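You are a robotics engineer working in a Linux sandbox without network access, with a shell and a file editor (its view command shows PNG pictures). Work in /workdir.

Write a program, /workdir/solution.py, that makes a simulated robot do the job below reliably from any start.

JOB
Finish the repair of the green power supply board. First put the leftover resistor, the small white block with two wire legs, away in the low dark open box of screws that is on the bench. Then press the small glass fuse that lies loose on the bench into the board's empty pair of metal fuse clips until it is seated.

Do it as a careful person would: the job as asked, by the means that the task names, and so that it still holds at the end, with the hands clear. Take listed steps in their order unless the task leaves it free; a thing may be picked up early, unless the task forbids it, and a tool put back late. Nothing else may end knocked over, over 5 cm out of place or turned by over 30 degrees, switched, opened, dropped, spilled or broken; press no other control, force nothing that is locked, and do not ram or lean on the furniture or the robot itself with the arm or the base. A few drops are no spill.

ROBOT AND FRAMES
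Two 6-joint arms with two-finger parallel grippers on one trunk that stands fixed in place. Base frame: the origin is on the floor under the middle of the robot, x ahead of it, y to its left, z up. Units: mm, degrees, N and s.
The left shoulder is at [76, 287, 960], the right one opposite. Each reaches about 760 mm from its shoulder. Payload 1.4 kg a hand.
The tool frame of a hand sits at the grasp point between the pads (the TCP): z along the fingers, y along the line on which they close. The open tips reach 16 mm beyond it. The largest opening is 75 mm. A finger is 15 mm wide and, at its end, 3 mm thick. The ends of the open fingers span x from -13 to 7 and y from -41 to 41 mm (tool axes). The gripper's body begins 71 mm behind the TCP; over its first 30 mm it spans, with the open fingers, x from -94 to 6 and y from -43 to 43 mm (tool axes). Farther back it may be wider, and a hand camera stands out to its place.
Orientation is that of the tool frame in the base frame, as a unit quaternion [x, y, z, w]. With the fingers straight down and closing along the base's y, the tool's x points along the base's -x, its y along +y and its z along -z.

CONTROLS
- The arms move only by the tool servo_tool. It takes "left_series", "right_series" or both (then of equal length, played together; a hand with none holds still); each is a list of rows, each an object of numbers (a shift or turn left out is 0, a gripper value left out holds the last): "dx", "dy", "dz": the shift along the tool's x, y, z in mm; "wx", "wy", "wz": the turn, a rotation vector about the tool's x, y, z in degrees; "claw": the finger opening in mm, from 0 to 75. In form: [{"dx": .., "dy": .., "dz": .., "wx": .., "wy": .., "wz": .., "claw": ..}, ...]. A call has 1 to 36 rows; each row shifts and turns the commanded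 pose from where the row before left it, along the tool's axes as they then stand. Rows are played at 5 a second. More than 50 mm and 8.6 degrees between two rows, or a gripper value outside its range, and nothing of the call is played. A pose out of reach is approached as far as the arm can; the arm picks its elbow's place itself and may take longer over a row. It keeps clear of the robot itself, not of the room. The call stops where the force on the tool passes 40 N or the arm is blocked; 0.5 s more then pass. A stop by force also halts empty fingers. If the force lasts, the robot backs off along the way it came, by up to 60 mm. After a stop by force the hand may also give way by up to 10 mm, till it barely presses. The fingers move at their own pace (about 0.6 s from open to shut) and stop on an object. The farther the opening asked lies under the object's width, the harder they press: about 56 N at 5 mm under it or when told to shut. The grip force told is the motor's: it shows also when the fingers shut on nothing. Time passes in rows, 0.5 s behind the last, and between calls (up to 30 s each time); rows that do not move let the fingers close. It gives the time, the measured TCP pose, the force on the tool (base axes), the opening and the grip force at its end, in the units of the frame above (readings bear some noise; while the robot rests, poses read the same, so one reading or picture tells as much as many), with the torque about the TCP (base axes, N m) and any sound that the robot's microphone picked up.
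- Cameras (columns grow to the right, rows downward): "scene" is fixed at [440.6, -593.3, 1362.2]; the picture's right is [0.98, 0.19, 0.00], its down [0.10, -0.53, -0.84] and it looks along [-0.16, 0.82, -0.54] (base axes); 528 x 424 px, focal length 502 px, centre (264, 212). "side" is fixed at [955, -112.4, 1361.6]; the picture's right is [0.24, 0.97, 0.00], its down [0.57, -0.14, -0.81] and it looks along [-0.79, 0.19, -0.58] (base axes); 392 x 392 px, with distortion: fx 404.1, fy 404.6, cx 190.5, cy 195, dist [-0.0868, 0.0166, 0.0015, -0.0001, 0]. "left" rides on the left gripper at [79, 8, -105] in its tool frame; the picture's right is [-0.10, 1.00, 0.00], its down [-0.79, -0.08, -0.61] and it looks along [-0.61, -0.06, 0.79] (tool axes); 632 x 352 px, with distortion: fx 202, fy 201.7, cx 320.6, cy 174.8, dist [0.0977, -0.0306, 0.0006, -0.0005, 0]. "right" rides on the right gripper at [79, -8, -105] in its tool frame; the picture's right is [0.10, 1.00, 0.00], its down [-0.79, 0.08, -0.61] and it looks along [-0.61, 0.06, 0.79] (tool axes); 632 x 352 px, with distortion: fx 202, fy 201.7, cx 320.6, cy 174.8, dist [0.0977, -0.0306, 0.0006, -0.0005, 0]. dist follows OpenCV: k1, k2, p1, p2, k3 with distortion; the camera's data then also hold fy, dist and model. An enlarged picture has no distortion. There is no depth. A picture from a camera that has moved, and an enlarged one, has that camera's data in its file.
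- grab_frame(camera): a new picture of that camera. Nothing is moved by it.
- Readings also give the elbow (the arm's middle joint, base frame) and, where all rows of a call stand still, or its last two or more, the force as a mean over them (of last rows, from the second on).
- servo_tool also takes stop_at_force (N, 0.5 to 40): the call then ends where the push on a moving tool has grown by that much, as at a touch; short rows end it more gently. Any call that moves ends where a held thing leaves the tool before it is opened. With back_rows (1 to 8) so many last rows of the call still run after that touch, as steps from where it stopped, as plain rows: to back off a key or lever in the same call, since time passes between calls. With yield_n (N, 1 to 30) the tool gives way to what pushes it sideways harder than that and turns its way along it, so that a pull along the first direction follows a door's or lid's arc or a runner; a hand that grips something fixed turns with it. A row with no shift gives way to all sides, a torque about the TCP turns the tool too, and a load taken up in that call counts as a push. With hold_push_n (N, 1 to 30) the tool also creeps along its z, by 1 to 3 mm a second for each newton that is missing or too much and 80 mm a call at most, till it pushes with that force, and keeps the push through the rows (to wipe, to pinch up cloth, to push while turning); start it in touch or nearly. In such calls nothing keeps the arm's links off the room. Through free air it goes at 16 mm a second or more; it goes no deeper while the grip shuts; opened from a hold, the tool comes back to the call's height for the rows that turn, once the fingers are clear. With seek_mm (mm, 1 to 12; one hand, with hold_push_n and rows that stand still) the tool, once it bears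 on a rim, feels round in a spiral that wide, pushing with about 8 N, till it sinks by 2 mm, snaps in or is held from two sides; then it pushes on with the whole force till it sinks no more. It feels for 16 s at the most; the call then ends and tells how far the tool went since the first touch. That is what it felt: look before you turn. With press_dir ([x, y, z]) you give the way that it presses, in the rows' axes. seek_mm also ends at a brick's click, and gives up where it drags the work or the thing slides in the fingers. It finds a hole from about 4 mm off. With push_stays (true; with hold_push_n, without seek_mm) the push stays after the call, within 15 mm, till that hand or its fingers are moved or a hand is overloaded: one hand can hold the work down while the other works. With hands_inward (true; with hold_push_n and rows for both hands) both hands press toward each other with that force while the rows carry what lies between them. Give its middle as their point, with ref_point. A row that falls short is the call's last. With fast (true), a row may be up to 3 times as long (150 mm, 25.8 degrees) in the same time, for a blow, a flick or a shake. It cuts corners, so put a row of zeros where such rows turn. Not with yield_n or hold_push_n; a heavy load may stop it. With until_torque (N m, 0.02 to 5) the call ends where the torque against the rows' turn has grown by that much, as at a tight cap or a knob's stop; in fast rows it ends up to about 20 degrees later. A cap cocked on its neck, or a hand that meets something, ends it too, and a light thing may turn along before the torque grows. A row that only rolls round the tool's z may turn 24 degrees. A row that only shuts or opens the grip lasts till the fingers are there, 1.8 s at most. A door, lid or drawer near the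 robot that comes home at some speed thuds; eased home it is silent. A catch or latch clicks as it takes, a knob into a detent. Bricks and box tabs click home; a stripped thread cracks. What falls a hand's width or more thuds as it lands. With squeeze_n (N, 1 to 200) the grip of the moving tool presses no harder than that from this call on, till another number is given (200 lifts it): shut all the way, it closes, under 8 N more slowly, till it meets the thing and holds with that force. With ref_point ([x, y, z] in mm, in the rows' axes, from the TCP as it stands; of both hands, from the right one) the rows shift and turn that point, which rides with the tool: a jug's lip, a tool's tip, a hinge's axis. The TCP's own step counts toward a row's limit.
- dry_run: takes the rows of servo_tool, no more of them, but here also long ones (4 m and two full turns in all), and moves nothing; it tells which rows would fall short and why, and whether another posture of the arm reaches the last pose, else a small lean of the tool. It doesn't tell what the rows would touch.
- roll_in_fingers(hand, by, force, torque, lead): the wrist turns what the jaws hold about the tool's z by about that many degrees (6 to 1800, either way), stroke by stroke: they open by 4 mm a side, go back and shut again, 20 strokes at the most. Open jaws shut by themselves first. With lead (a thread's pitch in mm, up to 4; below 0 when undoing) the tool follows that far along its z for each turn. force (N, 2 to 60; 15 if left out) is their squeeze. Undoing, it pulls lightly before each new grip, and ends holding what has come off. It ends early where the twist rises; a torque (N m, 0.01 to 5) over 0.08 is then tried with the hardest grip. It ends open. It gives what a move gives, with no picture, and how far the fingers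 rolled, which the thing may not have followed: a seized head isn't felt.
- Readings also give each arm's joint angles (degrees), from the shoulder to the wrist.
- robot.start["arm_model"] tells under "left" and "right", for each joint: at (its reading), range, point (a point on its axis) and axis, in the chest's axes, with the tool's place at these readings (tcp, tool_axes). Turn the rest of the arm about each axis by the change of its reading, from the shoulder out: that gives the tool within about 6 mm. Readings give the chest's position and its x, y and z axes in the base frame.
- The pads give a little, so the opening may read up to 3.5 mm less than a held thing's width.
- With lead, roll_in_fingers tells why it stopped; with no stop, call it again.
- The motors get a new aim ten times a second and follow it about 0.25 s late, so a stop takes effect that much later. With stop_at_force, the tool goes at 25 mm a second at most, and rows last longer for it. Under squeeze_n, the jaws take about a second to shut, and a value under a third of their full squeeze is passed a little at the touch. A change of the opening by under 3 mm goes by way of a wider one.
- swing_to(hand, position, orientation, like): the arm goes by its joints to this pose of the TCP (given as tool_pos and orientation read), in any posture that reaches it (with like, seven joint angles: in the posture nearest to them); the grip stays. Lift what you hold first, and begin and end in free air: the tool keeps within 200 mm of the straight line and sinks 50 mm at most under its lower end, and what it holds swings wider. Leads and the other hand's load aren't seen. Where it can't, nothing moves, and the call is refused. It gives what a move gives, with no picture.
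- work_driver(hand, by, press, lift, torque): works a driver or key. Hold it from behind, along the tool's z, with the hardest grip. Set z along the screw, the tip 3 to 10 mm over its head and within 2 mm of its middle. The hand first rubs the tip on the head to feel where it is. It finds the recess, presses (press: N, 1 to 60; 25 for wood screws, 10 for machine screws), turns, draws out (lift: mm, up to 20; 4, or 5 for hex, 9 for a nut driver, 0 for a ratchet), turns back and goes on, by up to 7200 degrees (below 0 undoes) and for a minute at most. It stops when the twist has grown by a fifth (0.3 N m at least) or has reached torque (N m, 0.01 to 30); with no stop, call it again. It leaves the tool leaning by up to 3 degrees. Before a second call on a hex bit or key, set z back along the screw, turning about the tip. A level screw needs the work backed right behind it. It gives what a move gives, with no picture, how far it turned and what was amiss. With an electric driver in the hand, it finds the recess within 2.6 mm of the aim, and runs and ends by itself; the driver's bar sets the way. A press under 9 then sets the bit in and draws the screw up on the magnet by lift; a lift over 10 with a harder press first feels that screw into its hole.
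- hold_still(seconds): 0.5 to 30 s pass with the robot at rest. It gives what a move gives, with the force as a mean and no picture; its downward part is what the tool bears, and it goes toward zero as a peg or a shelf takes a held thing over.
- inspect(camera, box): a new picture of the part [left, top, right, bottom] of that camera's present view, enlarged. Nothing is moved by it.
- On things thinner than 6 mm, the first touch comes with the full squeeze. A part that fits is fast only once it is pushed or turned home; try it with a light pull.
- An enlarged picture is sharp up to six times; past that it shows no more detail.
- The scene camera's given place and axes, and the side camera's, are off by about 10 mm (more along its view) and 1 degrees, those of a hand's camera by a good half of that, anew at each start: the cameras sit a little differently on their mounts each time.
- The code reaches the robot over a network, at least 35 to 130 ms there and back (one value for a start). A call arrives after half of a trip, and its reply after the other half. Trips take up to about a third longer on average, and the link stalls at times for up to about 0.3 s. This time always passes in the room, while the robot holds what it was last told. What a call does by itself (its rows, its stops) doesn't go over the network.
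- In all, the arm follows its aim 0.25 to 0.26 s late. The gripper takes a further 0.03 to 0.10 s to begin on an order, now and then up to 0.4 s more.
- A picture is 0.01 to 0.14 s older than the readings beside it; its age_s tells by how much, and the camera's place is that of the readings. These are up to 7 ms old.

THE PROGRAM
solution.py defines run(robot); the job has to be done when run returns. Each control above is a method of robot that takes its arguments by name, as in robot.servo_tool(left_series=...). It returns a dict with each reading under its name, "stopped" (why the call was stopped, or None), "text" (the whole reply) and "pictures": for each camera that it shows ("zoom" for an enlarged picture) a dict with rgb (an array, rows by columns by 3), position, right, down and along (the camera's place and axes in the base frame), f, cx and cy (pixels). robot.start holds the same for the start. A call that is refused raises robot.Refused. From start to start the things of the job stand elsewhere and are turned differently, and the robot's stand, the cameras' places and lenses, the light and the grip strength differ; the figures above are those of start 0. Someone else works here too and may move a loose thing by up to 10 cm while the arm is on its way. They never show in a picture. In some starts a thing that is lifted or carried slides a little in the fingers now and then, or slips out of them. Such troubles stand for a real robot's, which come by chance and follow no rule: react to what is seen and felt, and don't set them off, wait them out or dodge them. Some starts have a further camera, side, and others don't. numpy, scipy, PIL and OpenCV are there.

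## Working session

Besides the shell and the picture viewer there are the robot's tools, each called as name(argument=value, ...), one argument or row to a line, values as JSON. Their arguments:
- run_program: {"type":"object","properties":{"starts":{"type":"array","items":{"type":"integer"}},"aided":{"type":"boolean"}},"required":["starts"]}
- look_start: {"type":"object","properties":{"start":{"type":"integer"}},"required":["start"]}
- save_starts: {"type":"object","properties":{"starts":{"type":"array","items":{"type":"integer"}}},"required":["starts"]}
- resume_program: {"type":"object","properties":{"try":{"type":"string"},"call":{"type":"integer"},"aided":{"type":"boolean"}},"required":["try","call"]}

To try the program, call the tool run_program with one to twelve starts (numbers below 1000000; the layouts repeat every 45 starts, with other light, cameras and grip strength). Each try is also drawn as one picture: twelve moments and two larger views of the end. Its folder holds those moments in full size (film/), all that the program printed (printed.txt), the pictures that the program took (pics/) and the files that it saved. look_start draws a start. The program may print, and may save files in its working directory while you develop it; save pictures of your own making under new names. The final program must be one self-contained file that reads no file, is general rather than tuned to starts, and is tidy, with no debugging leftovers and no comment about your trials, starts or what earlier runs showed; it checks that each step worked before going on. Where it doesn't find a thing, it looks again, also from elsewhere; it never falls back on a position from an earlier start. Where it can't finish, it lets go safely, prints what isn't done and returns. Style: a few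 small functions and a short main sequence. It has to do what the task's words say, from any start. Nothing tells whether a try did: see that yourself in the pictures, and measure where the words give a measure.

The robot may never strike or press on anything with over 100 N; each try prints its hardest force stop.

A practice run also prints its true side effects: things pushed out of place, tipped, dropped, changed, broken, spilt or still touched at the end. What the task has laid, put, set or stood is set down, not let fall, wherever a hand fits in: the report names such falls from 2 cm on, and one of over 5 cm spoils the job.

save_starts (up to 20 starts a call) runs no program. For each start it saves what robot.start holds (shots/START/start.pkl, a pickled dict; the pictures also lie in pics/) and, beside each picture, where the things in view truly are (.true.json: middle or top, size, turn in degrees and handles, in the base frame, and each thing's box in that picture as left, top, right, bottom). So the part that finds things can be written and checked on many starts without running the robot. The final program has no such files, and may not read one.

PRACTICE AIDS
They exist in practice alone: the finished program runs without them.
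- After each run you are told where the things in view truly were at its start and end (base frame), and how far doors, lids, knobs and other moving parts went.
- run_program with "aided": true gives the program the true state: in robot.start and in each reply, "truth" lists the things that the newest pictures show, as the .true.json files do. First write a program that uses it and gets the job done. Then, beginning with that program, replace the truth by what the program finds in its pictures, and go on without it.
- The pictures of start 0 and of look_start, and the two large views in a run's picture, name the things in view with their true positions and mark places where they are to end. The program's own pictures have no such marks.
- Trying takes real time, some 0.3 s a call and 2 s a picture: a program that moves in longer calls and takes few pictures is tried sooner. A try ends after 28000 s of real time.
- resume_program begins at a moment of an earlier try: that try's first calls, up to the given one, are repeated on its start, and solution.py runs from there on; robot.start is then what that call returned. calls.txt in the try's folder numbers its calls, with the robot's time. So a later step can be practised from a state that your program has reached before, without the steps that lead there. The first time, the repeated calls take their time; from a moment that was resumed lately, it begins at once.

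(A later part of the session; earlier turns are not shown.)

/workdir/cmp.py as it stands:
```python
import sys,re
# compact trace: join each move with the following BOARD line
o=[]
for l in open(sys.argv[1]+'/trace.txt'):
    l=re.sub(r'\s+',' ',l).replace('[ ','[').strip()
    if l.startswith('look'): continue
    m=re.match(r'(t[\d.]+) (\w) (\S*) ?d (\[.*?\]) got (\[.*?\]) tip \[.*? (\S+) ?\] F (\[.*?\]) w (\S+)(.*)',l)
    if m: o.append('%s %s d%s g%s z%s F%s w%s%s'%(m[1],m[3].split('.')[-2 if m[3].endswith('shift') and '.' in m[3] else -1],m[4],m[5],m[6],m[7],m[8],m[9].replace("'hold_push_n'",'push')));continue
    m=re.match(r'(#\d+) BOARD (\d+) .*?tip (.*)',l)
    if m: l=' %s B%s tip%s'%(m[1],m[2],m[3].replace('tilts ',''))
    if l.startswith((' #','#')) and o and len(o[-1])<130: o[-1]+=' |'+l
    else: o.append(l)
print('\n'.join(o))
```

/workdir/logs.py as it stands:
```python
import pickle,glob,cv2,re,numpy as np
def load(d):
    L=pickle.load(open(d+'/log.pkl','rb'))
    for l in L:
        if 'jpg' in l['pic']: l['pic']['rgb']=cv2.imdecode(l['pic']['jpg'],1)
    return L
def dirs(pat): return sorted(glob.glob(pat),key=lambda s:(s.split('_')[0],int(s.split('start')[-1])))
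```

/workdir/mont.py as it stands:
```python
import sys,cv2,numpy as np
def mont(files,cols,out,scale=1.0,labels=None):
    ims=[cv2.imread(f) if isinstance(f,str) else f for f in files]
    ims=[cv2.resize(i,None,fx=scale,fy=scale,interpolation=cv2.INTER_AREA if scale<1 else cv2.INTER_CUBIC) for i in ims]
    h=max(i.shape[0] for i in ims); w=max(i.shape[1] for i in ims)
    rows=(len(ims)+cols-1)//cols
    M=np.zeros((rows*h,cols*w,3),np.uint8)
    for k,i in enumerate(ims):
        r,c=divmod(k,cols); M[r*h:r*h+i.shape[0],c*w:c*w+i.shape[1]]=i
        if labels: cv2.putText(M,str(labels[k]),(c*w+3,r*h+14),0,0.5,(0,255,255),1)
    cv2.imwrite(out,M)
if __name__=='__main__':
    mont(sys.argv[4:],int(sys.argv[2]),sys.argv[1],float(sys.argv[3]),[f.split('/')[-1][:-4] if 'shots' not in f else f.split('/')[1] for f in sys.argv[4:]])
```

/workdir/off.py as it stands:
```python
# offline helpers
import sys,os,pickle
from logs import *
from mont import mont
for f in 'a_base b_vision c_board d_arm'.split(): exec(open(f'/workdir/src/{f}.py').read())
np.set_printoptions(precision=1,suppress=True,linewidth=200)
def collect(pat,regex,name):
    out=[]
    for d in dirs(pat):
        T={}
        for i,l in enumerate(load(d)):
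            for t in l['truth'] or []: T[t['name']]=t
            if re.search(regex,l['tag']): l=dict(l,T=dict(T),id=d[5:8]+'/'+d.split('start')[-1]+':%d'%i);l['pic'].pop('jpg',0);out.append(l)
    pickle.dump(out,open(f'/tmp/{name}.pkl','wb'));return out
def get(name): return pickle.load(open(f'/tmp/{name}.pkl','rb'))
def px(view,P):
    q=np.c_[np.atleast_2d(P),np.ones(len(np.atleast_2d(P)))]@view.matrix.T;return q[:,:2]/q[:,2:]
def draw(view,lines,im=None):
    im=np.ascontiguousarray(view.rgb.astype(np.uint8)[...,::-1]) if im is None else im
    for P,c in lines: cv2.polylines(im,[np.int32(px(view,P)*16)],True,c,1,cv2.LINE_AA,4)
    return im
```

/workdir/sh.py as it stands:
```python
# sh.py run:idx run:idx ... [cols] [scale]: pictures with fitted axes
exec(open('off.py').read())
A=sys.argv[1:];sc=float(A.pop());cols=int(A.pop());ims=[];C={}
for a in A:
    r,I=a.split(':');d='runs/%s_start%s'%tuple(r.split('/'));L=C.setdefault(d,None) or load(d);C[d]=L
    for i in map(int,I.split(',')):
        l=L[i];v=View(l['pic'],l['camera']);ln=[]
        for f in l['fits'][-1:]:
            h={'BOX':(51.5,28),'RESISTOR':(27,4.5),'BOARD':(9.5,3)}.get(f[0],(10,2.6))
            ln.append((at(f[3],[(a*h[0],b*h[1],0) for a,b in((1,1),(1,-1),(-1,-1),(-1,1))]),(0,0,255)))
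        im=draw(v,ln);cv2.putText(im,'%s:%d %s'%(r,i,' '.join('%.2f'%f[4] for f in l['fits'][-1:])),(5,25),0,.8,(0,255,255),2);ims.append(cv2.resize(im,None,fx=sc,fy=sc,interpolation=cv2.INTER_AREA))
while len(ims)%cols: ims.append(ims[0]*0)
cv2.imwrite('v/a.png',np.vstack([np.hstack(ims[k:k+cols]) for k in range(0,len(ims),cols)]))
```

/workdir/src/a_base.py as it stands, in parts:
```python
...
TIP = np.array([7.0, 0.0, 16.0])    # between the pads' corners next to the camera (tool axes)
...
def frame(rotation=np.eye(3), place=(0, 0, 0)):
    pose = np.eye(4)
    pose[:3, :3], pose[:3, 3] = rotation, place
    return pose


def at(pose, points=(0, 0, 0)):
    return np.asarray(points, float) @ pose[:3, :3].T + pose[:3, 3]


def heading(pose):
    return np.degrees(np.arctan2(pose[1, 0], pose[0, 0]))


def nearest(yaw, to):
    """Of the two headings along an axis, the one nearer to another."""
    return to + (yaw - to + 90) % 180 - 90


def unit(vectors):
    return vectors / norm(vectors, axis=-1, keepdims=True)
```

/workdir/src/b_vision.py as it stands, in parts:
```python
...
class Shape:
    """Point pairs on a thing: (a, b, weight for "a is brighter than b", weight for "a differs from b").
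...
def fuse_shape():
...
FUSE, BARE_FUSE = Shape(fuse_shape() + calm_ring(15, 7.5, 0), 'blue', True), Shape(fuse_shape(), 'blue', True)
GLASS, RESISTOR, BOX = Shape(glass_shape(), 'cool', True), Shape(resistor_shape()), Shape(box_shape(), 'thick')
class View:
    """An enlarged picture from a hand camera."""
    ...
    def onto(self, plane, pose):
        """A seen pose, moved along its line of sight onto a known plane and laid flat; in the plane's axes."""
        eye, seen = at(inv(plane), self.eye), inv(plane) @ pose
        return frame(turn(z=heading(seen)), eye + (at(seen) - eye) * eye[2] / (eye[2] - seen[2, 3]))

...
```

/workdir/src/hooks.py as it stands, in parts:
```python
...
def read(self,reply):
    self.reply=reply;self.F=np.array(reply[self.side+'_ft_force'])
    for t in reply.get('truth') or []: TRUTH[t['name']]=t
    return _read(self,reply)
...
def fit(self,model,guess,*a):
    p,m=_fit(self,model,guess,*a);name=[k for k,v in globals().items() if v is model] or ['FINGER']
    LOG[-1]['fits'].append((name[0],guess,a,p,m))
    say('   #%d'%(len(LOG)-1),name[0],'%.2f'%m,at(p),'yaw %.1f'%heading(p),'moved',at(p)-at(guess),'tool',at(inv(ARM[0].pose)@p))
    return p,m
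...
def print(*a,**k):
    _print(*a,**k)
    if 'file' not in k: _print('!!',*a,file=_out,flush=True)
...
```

```bash
cd /workdir; python cmp.py runs/027_start1 | grep -E "B[0-9]+ tip|GLASS|grip|press|!!|BARE" | tail -42 | sed 's/F\[[^]]*\]//' | cut -c1-175; python sh.py 027/1:55,66,70,73,74,84 3 0.7
```

```text
t91.1 travel d[144.5 125.6 -17.7] g[144. 124.9 -8.4] z894.9  w4.2 | #55 B24 tip[-23.8 -12.2 83.2] [-6.1 -40.8 -1.3] fuse [-17.1 -11.9 88.1] [0.6 16.6]
t92.2 travel d[-0.7 21.6 -37.5] g[2. 19.8 -34.5] z860.3  w4.2 | #56 B20 tip[-5.8 -2.2 48.4] [-4.6 -40.4 -0.1] fuse [1. -1.9 53.2] [1.2 16.1]
 #57 B17 tip[-5.9 -2.2 48.5] [-4.7 -40.4 -0.1] fuse [0.9 -1.8 53.3] [1.2 16.1]
t93.2 lower d[-1.2 0.2 -6.3] g[-1.6 -1.3 -11.1] z849.  w4.2 | #58 B16 tip[-7.1 -1.3 36.8] [-4.3 -40. -0. ] fuse [-0.3 -1. 41.6] [1.2 15.8]
t94.1 lower d[-0.4 0.5 -3.4] g[0.7 -0.3 -0.4] z848.8  w4.2 | #59 B15 tip[-5.8 -2.1 37. ] [-4.4 -40.3 0. ] fuse [0.9 -1.7 41.8] [1.2 16. ]
t95.2 lower d[-1.2 0.2 -3.5] g[-2. -1.8 -7.9] z841.  w4.2 | #60 B15 tip[-7.8 -0.6 28.3] [-4.1 -39.9 -0.1] fuse [-1. -0.2 33.1] [1.1 15.6]
t96.0 lower d[0.2 0.6 -3. ] g[-0.5 0.3 -1.3] z839.6  w4.2 | #61 B15 tip[-7. 0.4 27.5] [-4.2 -39.9 -0.1] fuse [-0.2 0.8 32.3] [1.1 15.6]
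t96.9 lower d[0.4 -0.2 -3. ] g[1.5 -0.1 0.6] z840.3  w4.2 | #62 B16 tip[-5.1 -0.8 28.3] [-4.4 -40.4 -0. ] fuse [1.6 -0.4 33.1] [1.2 16.1]
t97.8 lower d[-0.8 -0.6 -3. ] g[-1.8 -1.1 -7. ] z833.5  w4.2 | #63 B13 tip[-6.7 0.3 21.7] [-4.2 -40. -0. ] fuse [0.1 0.6 26.5] [1.1 15.7]
#64 GLASS 0.68 [628.8 -34.6 838.5] yaw 52.6 moved [-0.2 0.1 -0.1] tool [-1.2 0.2 16.7] | #65 B15 tip[-6.7 0.3 21.6] [-4.2 -40. 0. ] fuse [-0.1 0.7 26.4] [1.2 15.8]
t98.9 lower d[0.4 -0.2 -4.6] g[0.3 -0.3 -2.7] z831.3  w4.2 | #66 B13 tip[-5.9 -0.1 19.2] [-4.4 -40.3 -0. ] fuse [0.6 0.2 24. ] [1.2 16. ]
t99.8 lower d[-0.1 -0.4 -4. ] g[0.2 -0.9 -2.2] z829.1  w4.2 | #67 B12 tip[-5.5 -0.4 17.6] [-4.4 -40.4 -0. ] fuse [1. -0. 22.3] [1.2 16.1]
t100.6 lower d[-0.4 -0.5 -3.6] g[-0.8 -1.6 -5.2] z823.8  w4.2 | #68 B11 tip[-6.6 0.2 12.5] [-4.4 -40.2 -0.1] fuse [-0. 0.6 17.3] [1.2 15.9]
t101.5 lower d[0.3 -0.2 -3. ] g[1.3 -0.4 -0.2] z824.2  w4.2 | #69 B12 tip[-5.2 -0.5 13.1] [-4.6 -40.6 -0.1] fuse [1.3 -0.1 17.9] [1.2 16.3]
t102.4 lower d[-0.5 -0.6 -3. ] g[0.1 -0.9 -2.5] z822.1  w4.2 | #70 B11 tip[-5.4 -0.5 10.9] [-4.6 -40.5 -0. ] fuse [1.2 -0.1 15.7] [1.3 16.2]
t103.3 lower d[-0.5 -0.5 -3. ] g[0.7 -0.6 -1.1] z821.3  w4.2 | #71 B10 tip[-4.6 -1. 9.8] [-4.7 -40.7 -0.1] fuse [1.9 -0.6 14.6] [1.3 16.4]
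t104.1 lower d[-1. -0.7 -3. ] g[0.5 -0.4 -3. ] z818.1  w4.2 | #72 B9 tip[-3.9 -1.2 6.5] [-4.9 -41.1 -0.1] fuse [2.6 -0.8 11.4] [1.3 16.8]
t105.0 lower d[-1.3 -1. -3. ] g[1.2 1.2 -3.9] z814.5  w4.2 | #73 B9 tip[-0.8 -0.5 3. ] [-5.1 -41.9 0.1] fuse [5.6 -0.1 7.9] [1.6 17.5]
t106.5 grip d[0. 0. 0.] g[-0.2 -0.8 -0.4] z814.3  w13.2
t110.0 grip d[0. 0. 0.] g[0.9 -0.3 4.3] z840.1  w0.0 | #75 B15 tip[-7.9 3.8 27.5] [-2.9 -39.3 1.5]
t110.9 lower d[4.8 2.3 -4.5] g[6.7 2.4 12.4] z852.5  w0.0 | #76 B20 tip[-1.3 -0.4 41.2] [-3.8 -40.7 1.5]
t111.8 lower d[0.3 0.7 -7.9] g[0.8 -0.1 -5.1] z847.8  w0.0 | #77 B19 tip[-0.3 -0.9 36.3] [-3.9 -40.9 1.4]
t112.7 lower d[-0.3 0.5 -6.7] g[0.5 -0.5 -6.1] z841.9  w0.0 | #78 B17 tip[0.1 -1.3 30.6] [-4. -40.9 1.4]
t113.6 lower d[-0.6 0.4 -5.3] g[-0.8 -0.5 -5.9] z836.3  w0.0 | #79 B16 tip[-0.3 -1. 24.8] [-3.9 -40.8 1.4]
t114.5 lower d[-0.3 0.5 -3.8] g[0.4 -0.4 -3.3] z832.9  w0.0 | #80 B15 tip[0.3 -1.4 21.7] [-4. -40.9 1.4]
t115.3 lower d[-0.8 0.4 -3. ] g[-2.3 -1.5 -7.4] z825.9  w0.0 | #81 B12 tip[-1.5 -0.3 14.2] [-3.8 -40.5 1.3]
t116.2 lower d[0.5 0.8 -3. ] g[-0. 0.4 -0.3] z825.5  w0.0 | #82 B13 tip[-0.7 -0.8 14.3] [-3.9 -40.7 1.3]
t117.1 lower d[-0.1 0.6 -3. ] g[0.4 -0.5 -1.6] z824.1  w0.0 | #83 B11 tip[0.3 -1.2 12.9] [-4.1 -40.9 1.2]
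t118.0 lower d[-0.7 0.3 -3. ] g[-0.9 -0.7 -3.7] z820.6  w0.0 | #84 B12 tip[0.1 -0.5 9.5] [-4. -40.9 1.2]
t120.7 press d[0. 0. 0.] g[2.9 2. -3.3] z817.9  w0.0 {push: 3}
t123.2 press d[0. 0. 0.] g[9.8 6.2 -5.3] z813.  w0.0 {push: 8}
t126.0 lift d[0. 0. 8.] g[0.2 0.6 9. ] z855.5  w0.0 | #85 B17 tip[3. 1.8 43.5] [-3.8 -40.6 0.9]
!! seat_fuse: the fuse did not snap in
t129.4 travel d[-170.2 45.4 84.5] g[-168.8 40.9 87.6] z973.1  w0.0 | #88 B16 tip[-67.8 171.4 163. ] [-12. -17.6 -53.1]
!! seat_fuse: the fuse is not to be seen
t147.1 travel d[82.3 37.6 -3.9] g[83.3 34. -2.3] z971.6  w0.0 | #132 B24 tip[-181.8 90.2 158.4] [-7.1 -8.4 -51.2]
!! seat_fuse: the fuse is not to be seen
t166.6 travel d[6.8 246.3 -2.7] g[6.7 245.8 -0.9] z971.8  w0.0 | #176 B19 tip[-48.7 275.8 158.6] [-8. -17.5 -52.3]
!! seat_fuse: the fuse is not to be seen
t185.7 travel d[13.2 -31.7 -1.5] g[13.6 -30.6 -1. ] z970.5  w0.0 | #220 B27 tip[-276.1 109.1 156.4] [-1.4 -1.7 -50.6]
!! seat_fuse: the fuse is not to be seen
!! Not done: the fuse is not to be seen
```

View /workdir/v/a.png

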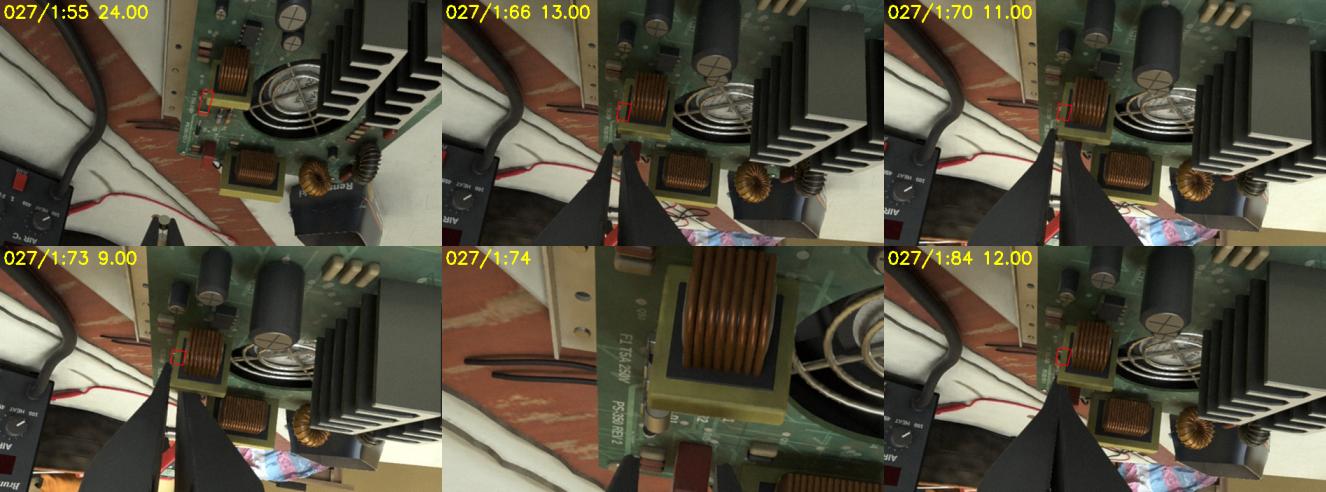

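```bash
cd /workdir; cat pk.py; python pk.py 'runs/02[017]_*' | cut -c1-200
```

```text
exec(open('off.py').read())
for d in dirs(sys.argv[1]):
    L=pickle.load(open(d+'/log.pkl','rb'))
    I=[i for i,l in enumerate(L) if l['tag'].startswith('seat_fuse.measure_held')]
    if not I: continue
    i=I[0];a,b,c=L[i-1],L[i],L[i+1]
    f=lambda l:[(t['centre'],t['tilt']) for t in l['truth'] if 'fuse' in t['name']]
    yaw=heading(a['pose']@frame(DOWN))
    g=[l for l in open(d+'/trace.txt') if 'seat_fuse.pick_up.grip' in l][:2]
    ft=a['fits'][-1]
    print(d[5:],'yaw %.0f'%yaw,'tilts',tilts(a['pose'],yaw),'seen',at(inv(a['pose'])@ft[3]),'%.2f'%ft[4],'w',a['w'],b['w'],f(a),f(b),[re.search(r'got (\[.*?\]).*F (\[.*?\])',x).groups() for x in g][0])
020_start0 yaw 88 tilts [  2.9 -18.1   0.9] seen [ 1.5  2.9 18.3] 0.41 w 19.9 4.2 [([440.0, -180.0, 783.0], 0)] [([439.0, -183.0, 808.0], 9)] ('[ 6.8  1.3 -0.3]', '[-1.5  0.3  4.8]')
020_start3 yaw 89 tilts [ -1.2 -22.   -0.5] seen [12.4 -1.4  0.7] 0.38 w 20.0 4.2 [([440.0, -130.0, 783.0], 0)] [([434.0, -130.0, 811.0], 0)] ('[-5.8  0.2 -0.3]', '[-4.1 -1.4  5.6]')
021_start1 yaw 87 tilts [  0.4 -36.4   0.2] seen [ 2.8  3.1 16.1] 0.35 w 20.0 4.2 [([490.0, -180.0, 783.0], 0)] [([487.0, -179.0, 809.0], 44)] ('[ 3.3  0.  -0.7]', '[-4.4  0.1  4.4]')
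021_start2 yaw 90 tilts [ -1.2 -21.3  -0.4] seen [ 6.5 -1.3 11. ] 0.33 w 20.0 4.1 [([389.0, -130.0, 783.0], 0)] [([382.0, -131.0, 809.0], 44)] ('[-6.8 -0.4 -0.6]', '[-0.4 -1.6  7.4]')
021_start4 yaw 87 tilts [  6.8 -18.2   2.1] seen [ 5.3  1.  11.8] 0.42 w 19.9 4.4 [([390.0, -230.0, 783.0], 0)] [([388.0, -231.0, 809.0], 24)] ('[ 4.6  0.2 -0.4]', '[ 2.1 -0.2  4.6]')
021_start5 yaw 87 tilts [ -0.2 -19.5  -0.1] seen [ 8.9 -0.5  7.1] 0.42 w 20.2 4.2 [([440.0, -130.0, 783.0], 0)] [([435.0, -132.0, 806.0], 3)] ('[-2.   0.  -0.2]', '[-2.5 -1.4  5.8]')
021_start8 yaw 91 tilts [ -0.1 -22.8  -0. ] seen [-3.8 -1.8 26.1] 0.35 w 19.8 4.2 [([490.0, -130.0, 783.0], 0)] [([486.0, -135.0, 804.0], 4)] ('[ 5.4  1.2 -0.3]', '[1.5 0.6 4.7]')
021_start9 yaw 92 tilts [ -0.5 -20.2  -0.2] seen [ 7.2 -1.5 10.2] 0.38 w 20.0 4.2 [([490.0, -180.0, 783.0], 0)] [([481.0, -181.0, 807.0], 1)] ('[-6.4 -1.1 -0.6]', '[ 0.3 -0.3  6.5]')
027_start1 yaw 87 tilts [ -0.3 -24.   -0.1] seen [ 3.3  0.5 13. ] 0.36 w 17.0 4.2 [([490.0, -180.0, 783.0], 0)] [([483.0, -181.0, 811.0], 5)] ('[-3.5 -1.2 -0.1]', '[-0.3 -0.2  5.7]')
027_start7 yaw 90 tilts [  8.4 -18.6   2.7] seen [-1.   2.1 23.4] 0.40 w 16.8 4.2 [([390.0, -180.0, 783.0], 0)] [([388.0, -182.0, 809.0], 83)] ('[ 2.8  0.  -0.5]', '[1.4 0.4 5.3]')
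027_start10 yaw 90 tilts [ -0.  -19.8  -0. ] seen [ 2.7 -0.3 16.8] 0.37 w 16.8 4.2 [([440.0, -130.0, 783.0], 0)] [([437.0, -133.0, 808.0], 3)] ('[4.9 0.6 0.1]', '[-1.3  0.   5. ]')
027_start11 yaw 93 tilts [  5.1 -17.8   1.6] seen [ 6.7  0.5 10.4] 0.43 w 16.9 4.2 [([390.0, -180.0, 783.0], 0)] [([387.0, -182.0, 811.0], 150)] ('[ 4.7  1.1 -0.3]', '[3.1 0.3 4.8]')
027_start25 yaw 86 tilts [ -0.3 -23.8  -0.1] seen [ 8.6 -0.3  7.4] 0.34 w 17.1 4.1 [([440.0, -230.0, 783.0], 0)] [([434.0, -230.0, 809.0], 8)] ('[-5.4 -0.5 -0.3]', '[ 0.1 -0.5  7.2]')
027_start34 yaw 91 tilts [ -0.1 -23.9  -0. ] seen [ 6.  -0.2 11.8] 0.36 w 16.8 4.2 [([490.0, -130.0, 783.0], 0)] [([487.0, -132.0, 808.0], 3)] ('[ 4.6  0.7 -0.5]', '[-3.  -0.3  4.3]')
```

```bash
cd /workdir; cat > tg3.py <<'E'
exec(open('off.py').read())
from multiprocessing import Pool
BOTH=Shape(fuse_shape(),'blue',True)
def one(d):
    L=load(d);I=[i for i,l in enumerate(L) if l['tag'].startswith('seat_fuse.measure_held')]
    if not I: return ''
    i=I[0];J=[j for j in range(i-9,i) if L[j]['fits'] and 'FUSE' in L[j]['fits'][-1][0]][-7:];floor=at(L[i-1]['pose'],TIP)[2]
    level=frame(place=(0,0,floor+2.6));o=d[5:]+' h'+str([int(at(L[j]['pose'],TIP)[2]-floor) for j in J])
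    for name in ('BARE_FUSE','GLASS'):
        P=[];M=[]
        for j in J:
            l=L[j];v=View(l['pic'],l['camera']);g=level@v.onto(level,l['fits'][-1][1])
            p,m=v.fit(globals()[name],g,5,8,(0,6,3));P.append(at(level@v.onto(level,p)));M.append(m)
        P=np.array(P)
        if name=='BARE_FUSE': ref=np.median(P,0)
        o+='\n   %-9s %s across %s along %s'%(name,(np.array(M)*100).round().astype(int),(P-ref)[:,0],(P-ref)[:,1])
    return o
print('\n'.join(filter(None,Pool(4).map(one,dirs(sys.argv[1])))))
E
nproc; python tg3.py 'runs/02[17]_*'
```

```text
2
021_start1 h[30, 25, 22, 17, 14, 12, 0]
   BARE_FUSE [51 49 46 48 44 44 35] across [-1.1 -0.6 -0.3  0.   0.   0.4  1.3] along [ 0.   0.3  0.3  0.2 -0.2 -0.2 -0.7]
   GLASS     [42 41 41 40 40 41 36] across [-1.5 -1.  -0.7 -0.3 -0.3  0.1  0.8] along [0.8 1.1 1.  0.9 0.7 0.6 1.1]
021_start2 h[18, 14, 11, 8, 4, 2, 0]
   BARE_FUSE [40 40 40 39 37 35 33] across [-0.6 -0.3 -0.1  0.   0.3  0.7  0.7] along [-0.  -0.2  0.1  0.5  0.4  0.  -0. ]
   GLASS     [59 59 61 62 64 67 68] across [-1.3 -0.9 -0.8 -0.7 -0.4 -0.3 -0.2] along [-0.1 -0.2  0.   0.3  0.3 -0.  -0.2]
021_start4 h[24, 21, 18, 15, 12, 8, 0]
   BARE_FUSE [51 46 44 43 42 42 42] across [-0.2 -0.  -0.2  0.   0.1  0.3  0.9] along [-0.9 -0.8 -0.2  0.4  0.   0.7  0.2]
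   GLASS     [51 51 54 53 55 55 57] across [-1.1 -0.8 -1.1 -0.8 -0.6 -0.6  0.1] along [-0.4 -0.3  0.2  0.3 -0.   0.5 -0.2]
021_start5 h[25, 22, 18, 15, 14, 10, 0]
   BARE_FUSE [46 45 45 46 45 46 42] across [-0.   0.1 -0.1  0.2 -0.2  0.   0.4] along [ 0.5  0.2 -0.2 -0.   0.1  0.  -0.1]
   GLASS     [71 70 71 71 70 71 74] across [-1.2 -1.  -1.1 -1.  -1.3 -0.9 -0.9] along [ 0.5  0.  -0.4 -0.2 -0.  -0.4 -0.8]
021_start8 h[12, 10, 7, 6, 3, 0, 0]
   BARE_FUSE [45 44 45 45 41 35 34] across [ 0.4  0.  -0.3 -0.7 -0.8  2.8  2.6] along [ 0.1  0.1 -0.8 -0.6 -0.6  0.   0.6]
   GLASS     [62 63 63 64 64 68 69] across [-0.  -0.6 -0.9 -1.3 -1.1 -1.5 -1.3] along [-0.7 -0.9 -1.2 -1.3 -0.9 -1.4 -1.6]
021_start9 h[18, 14, 13, 10, 6, 3, 0]
   BARE_FUSE [40 39 40 40 41 41 38] across [-0.3 -0.2 -0.2  0.1  0.   0.3  0.3] along [ 0.5  0.2  0.   0.3 -1.  -0.7 -1. ]
   GLASS     [67 69 69 69 72 72 73] across [-1.4 -1.3 -1.2 -1.2 -1.2 -0.7 -0.7] along [-0.  -0.2 -0.5 -0.4 -1.6 -1.1 -1.4]
027_start1 h[22, 19, 16, 13, 11, 7, 0]
   BARE_FUSE [41 41 41 41 41 39 36] across [-0.4 -0.5  0.   0.  -0.   0.2  0.7] along [-0.5 -1.1 -0.7  0.2  0.2  0.   0.3]
   GLASS     [53 56 56 58 61 63 69] across [-1.2 -1.2 -0.5 -0.6 -0.7 -0.6 -0.2] along [-0.5 -1.  -0.7 -0.1  0.1 -0.3 -0.2]
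027_start7 h[21, 18, 15, 12, 9, 6, 0]
   BARE_FUSE [51 49 48 49 47 47 39] across [-0.1  0.  -0.1  0.3 -0.   0.3  0.6] along [ 0.2  0.  -0.1  0.1 -0.2  0.4 -0.5]
   GLASS     [52 55 55 56 59 61 64] across [-0.9 -0.5 -0.5 -0.4 -0.5 -0.3  0.1] along [ 0.7  0.1  0.3 -0.3 -0.3 -0.4 -1.2]
027_start10 h[15, 13, 9, 6, 4, 0, 0]
   BARE_FUSE [44 44 44 44 43 37 37] across [ 0.5  0.   0.3 -0.7 -0.4 -0.1  0.2] along [ 0.4 -0.  -0.   0.   0.   0.2 -1.1]
   GLASS     [75 74 75 76 76 79 79] across [-1.1 -1.2 -1.2 -2.  -1.8 -2.  -1.5] along [-0.2 -0.6 -0.6 -0.6 -0.7 -1.1 -2. ]
027_start11 h[22, 18, 15, 13, 9, 6, 0]
   BARE_FUSE [53 50 47 46 46 43 43] across [ 0.4  0.1  0.1  0.  -0.4 -0.5 -0.3] along [-0.6 -0.9  0.   0.1 -0.1  0.6  0.2]
   GLASS     [53 54 57 58 59 62 66] across [-0.4 -0.7 -0.5 -0.7 -1.  -1.1 -1. ] along [-0.3 -0.4  0.   0.  -0.2 -0.  -0.2]
027_start25 h[22, 18, 16, 13, 10, 7, 0]
   BARE_FUSE [41 42 40 38 39 40 34] across [-0.1 -0.3  0.2 -0.1  0.2  0.   0.1] along [-0.3 -0.8 -0.3  0.1  0.2  0.6  0. ]
   GLASS     [64 64 64 65 66 69 72] across [-1.  -1.  -1.  -1.1 -1.1 -1.1 -0.9] along [-0.7 -0.9 -0.8 -0.   0.1  0.4 -0.3]
027_start34 h[15, 15, 13, 10, 6, 2, 0]
   BARE_FUSE [41 43 42 43 39 38 36] across [ 0.3  0.4 -0.  -0.2  0.  -0.1  0.2] along [ 0.6  0.   0.8  0.  -0.2 -0.1 -0.4]
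   GLASS     [63 62 61 62 64 70 71] across [-0.6 -0.4 -0.9 -0.9 -0.8 -1.  -1.1] along [ 0.3 -0.1  0.5 -0.5 -0.5 -0.4 -1.2]
```

```bash
cd /workdir; cat > tg4.py <<'E'
exec(open('off.py').read())
ims=[]
for d in ['runs/021_start8','runs/021_start9','runs/027_start10','runs/027_start25']:
    L=load(d);i=[i for i,l in enumerate(L) if l['tag'].startswith('seat_fuse.measure_held')][0]
    floor=at(L[i-1]['pose'],TIP)[2];level=frame(place=(0,0,floor+2.6))
    for j in (i-5,i-1):
        l=L[j];v=View(l['pic'],l['camera']);g=level@v.onto(level,l['fits'][-1][1]);ln=[]
        im=np.ascontiguousarray(v.rgb.astype(np.uint8)[...,::-1]);c=px(v,at(g))[0].astype(int);k=2
        im=cv2.resize(im,None,fx=k,fy=k,interpolation=cv2.INTER_CUBIC)
        for name,col in (('BARE_FUSE',(0,0,255)),('GLASS',(255,0,0))):
            p,m=v.fit(globals()[name],g,5,8,(0,6,3))
            cv2.polylines(im,[np.int32((px(v,at(p,[(a*10,b*2.6,0) for a,b in((1,1),(1,-1),(-1,-1),(-1,1))]))+.5)*k*16)],True,col,1,cv2.LINE_AA,4)
        im=cv2.copyMakeBorder(im,200,200,200,200,0);ims.append(im[c[1]*k+40:c[1]*k+360,c[0]*k+60:c[0]*k+340])
cv2.imwrite('v/a.png',np.vstack([np.hstack(ims[0::2]),np.hstack(ims[1::2])]))
E
python tg4.py
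```

```text
(no output)
```

View /workdir/v/a.png

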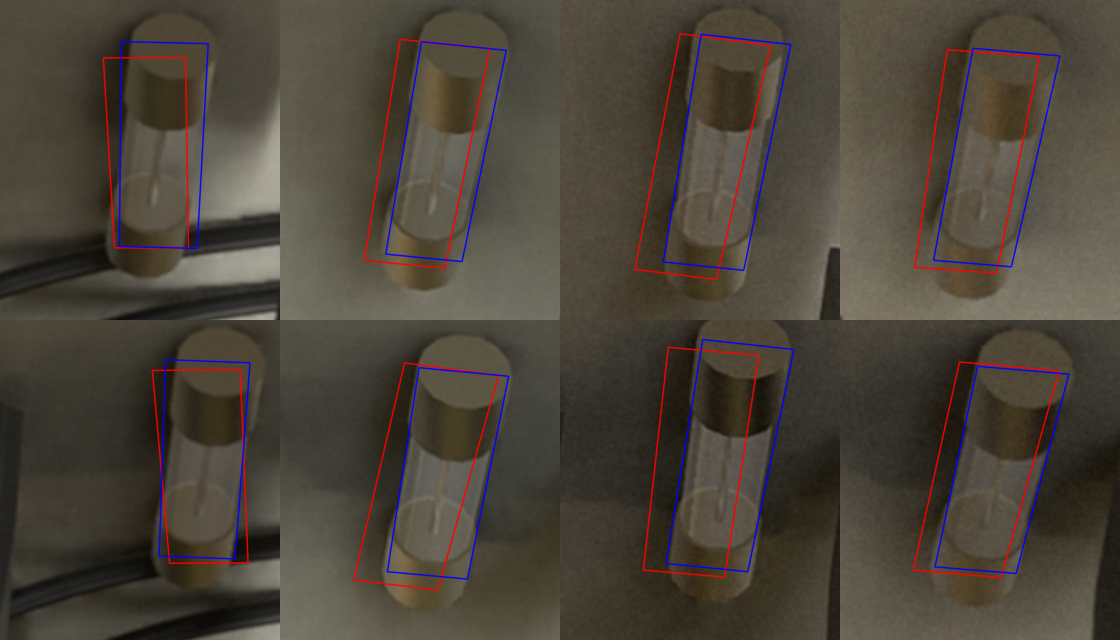

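```bash
cd /workdir; cat > tg5.py <<'E'
exec(open('off.py').read())
from multiprocessing import Pool
def one(d):
    L=load(d);I=[i for i,l in enumerate(L) if l['tag'].startswith('seat_fuse.measure_held')]
    if not I: return ''
    i=I[0];J=[j for j in range(i) if L[j]['fits'] and 'FUSE' in L[j]['fits'][-1][0] and 'find' not in L[j]['tag']];J=[J[0]-1]+J[:2]+J[3:6:2]
    o=d[5:].ljust(12)
    for j in J:
        l=L[j];v=View(l['pic'],l['camera']);f=l['fits'][-1]
        p,m=v.fit(GLASS,f[1],*f[2]);n=max(v.fit(GLASS,frame(place=(s*(f[2][0]+10),0,0))@f[3],*f[2])[1] for s in(1,-1));n2=max(v.fit(FUSE,frame(place=(s*(f[2][0]+10),0,0))@f[3],*f[2])[1] for s in(1,-1))
        ray=unit(at(f[3])-v.eye);e=at(p)-at(f[3])
        o+=' |h%3d F%2d/%2d G%2d/%2d e%.1f y%3d%3d'%(at(l['pose'],TIP)[2]-780,f[4]*100,n2*100,m*100,n*100,norm(e-ray*(e@ray)),nearest(heading(f[3]),90)-90,nearest(heading(p),90)-90)
    return o
print('\n'.join(filter(None,Pool(2).map(one,dirs(sys.argv[1])))))
E
python tg5.py 'runs/02[17]_*'
```

```text
021_start1   |h187 F46/24 G48/30 e0.9 y -4 -5 |h135 F29/24 G27/21 e0.5 y -3 -6 |h 57 F44/23 G43/31 e0.9 y -3 -3 |h 45 F48/ 7 G45/ 9 e0.7 y -3 -4 |h 29 F49/ 5 G45/11 e0.7 y -3 -3
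021_start2   |h188 F56/27 G34/34 e10.2 y -3 86 |h120 F43/18 G30/29 e15.8 y -1  2 |h 65 F46/27 G32/32 e15.9 y -1  0 |h 53 F45/ 4 G48/ 8 e0.6 y -1 -1 |h 35 F42/ 4 G52/11 e0.7 y -1 -1
021_start4   |h186 F62/27 G43/32 e0.3 y -3 -2 |h109 F49/23 G39/28 e2.7 y -1  0 |h 62 F48/33 G38/38 e14.7 y  0 10 |h 52 F47/ 3 G41/10 e0.9 y -1 -2 |h 34 F48/ 2 G49/ 8 e0.9 y -1 -2
021_start5   |h186 F54/26 G36/36 e9.6 y -8-87 |h134 F56/24 G36/31 e2.7 y -3  0 |h 58 F37/25 G62/40 e0.6 y -3 -4 |h 46 F43/ 6 G72/13 e1.1 y -6 -5 |h 31 F42/ 7 G72/15 e1.0 y -5 -6
021_start8   |h186 F45/25 G39/43 e1.2 y  0 -3 |h136 F45/21 G44/39 e25.2 y  0 -6 |h 62 F30/14 G46/38 e21.0 y  1 11 |h 37 F44/12 G54/41 e0.9 y  3  2 |h 24 F43/12 G56/33 e0.6 y  9  4
021_start9   |h184 F48/25 G46/30 e0.9 y  2  2 |h128 F50/28 G37/30 e1.8 y  1 -7 |h 59 F37/20 G49/27 e0.7 y  3  2 |h 48 F39/ 2 G56/ 8 e0.7 y  2  2 |h 32 F38/ 2 G58/11 e1.0 y  0  1
027_start1   |h188 F47/22 G47/30 e0.1 y -2 -3 |h121 F50/ 4 G30/30 e16.4 y -3 -5 |h 57 F46/22 G44/32 e0.3 y -3 -4 |h 45 F44/ 4 G50/ 9 e0.6 y -4 -3 |h 29 F40/ 5 G55/10 e0.8 y -2 -2
027_start7   |h186 F61/26 G35/32 e2.8 y  1 -1 |h114 F50/ 7 G38/28 e2.8 y  2  3 |h 61 F39/16 G36/36 e2.3 y  3  3 |h 53 F44/ 3 G44/11 e0.4 y  1  1 |h 33 F50/ 5 G51/ 9 e0.8 y  2  1
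027_start10  |h185 F52/26 G40/36 e2.1 y -4 -9 |h136 F55/25 G35/28 e2.8 y  0  0 |h 59 F50/17 G40/36 e15.8 y  0 11 |h 46 F42/ 5 G59/10 e0.8 y -2  0 |h 29 F39/ 5 G71/14 e1.1 y -2 -5
027_start11  |h192 F59/25 G35/32 e1.5 y  4 14 |h117 F53/22 G37/28 e3.0 y  4  6 |h 63 F46/33 G39/31 e2.6 y  3  5 |h 52 F43/ 5 G43/ 8 e0.6 y  4  3 |h 33 F51/ 5 G49/ 7 e0.8 y  4  3
027_start25  |h191 F50/22 G48/32 e0.3 y -6 -5 |h110 F55/24 G40/30 e1.8 y -3  2 |h 65 F43/24 G46/29 e0.7 y -2 -3 |h 53 F43/ 4 G55/10 e0.8 y -3 -4 |h 34 F39/ 3 G60/14 e0.7 y -2 -3
027_start34  |h183 F49/23 G40/28 e1.2 y -1 -6 |h133 F54/28 G35/24 e2.8 y  0  1 |h 62 F49/23 G39/33 e0.5 y  0  1 |h 44 F46/ 3 G51/ 8 e0.9 y  0  0 |h 31 F41/ 4 G56/13 e0.8 y  0  0
```

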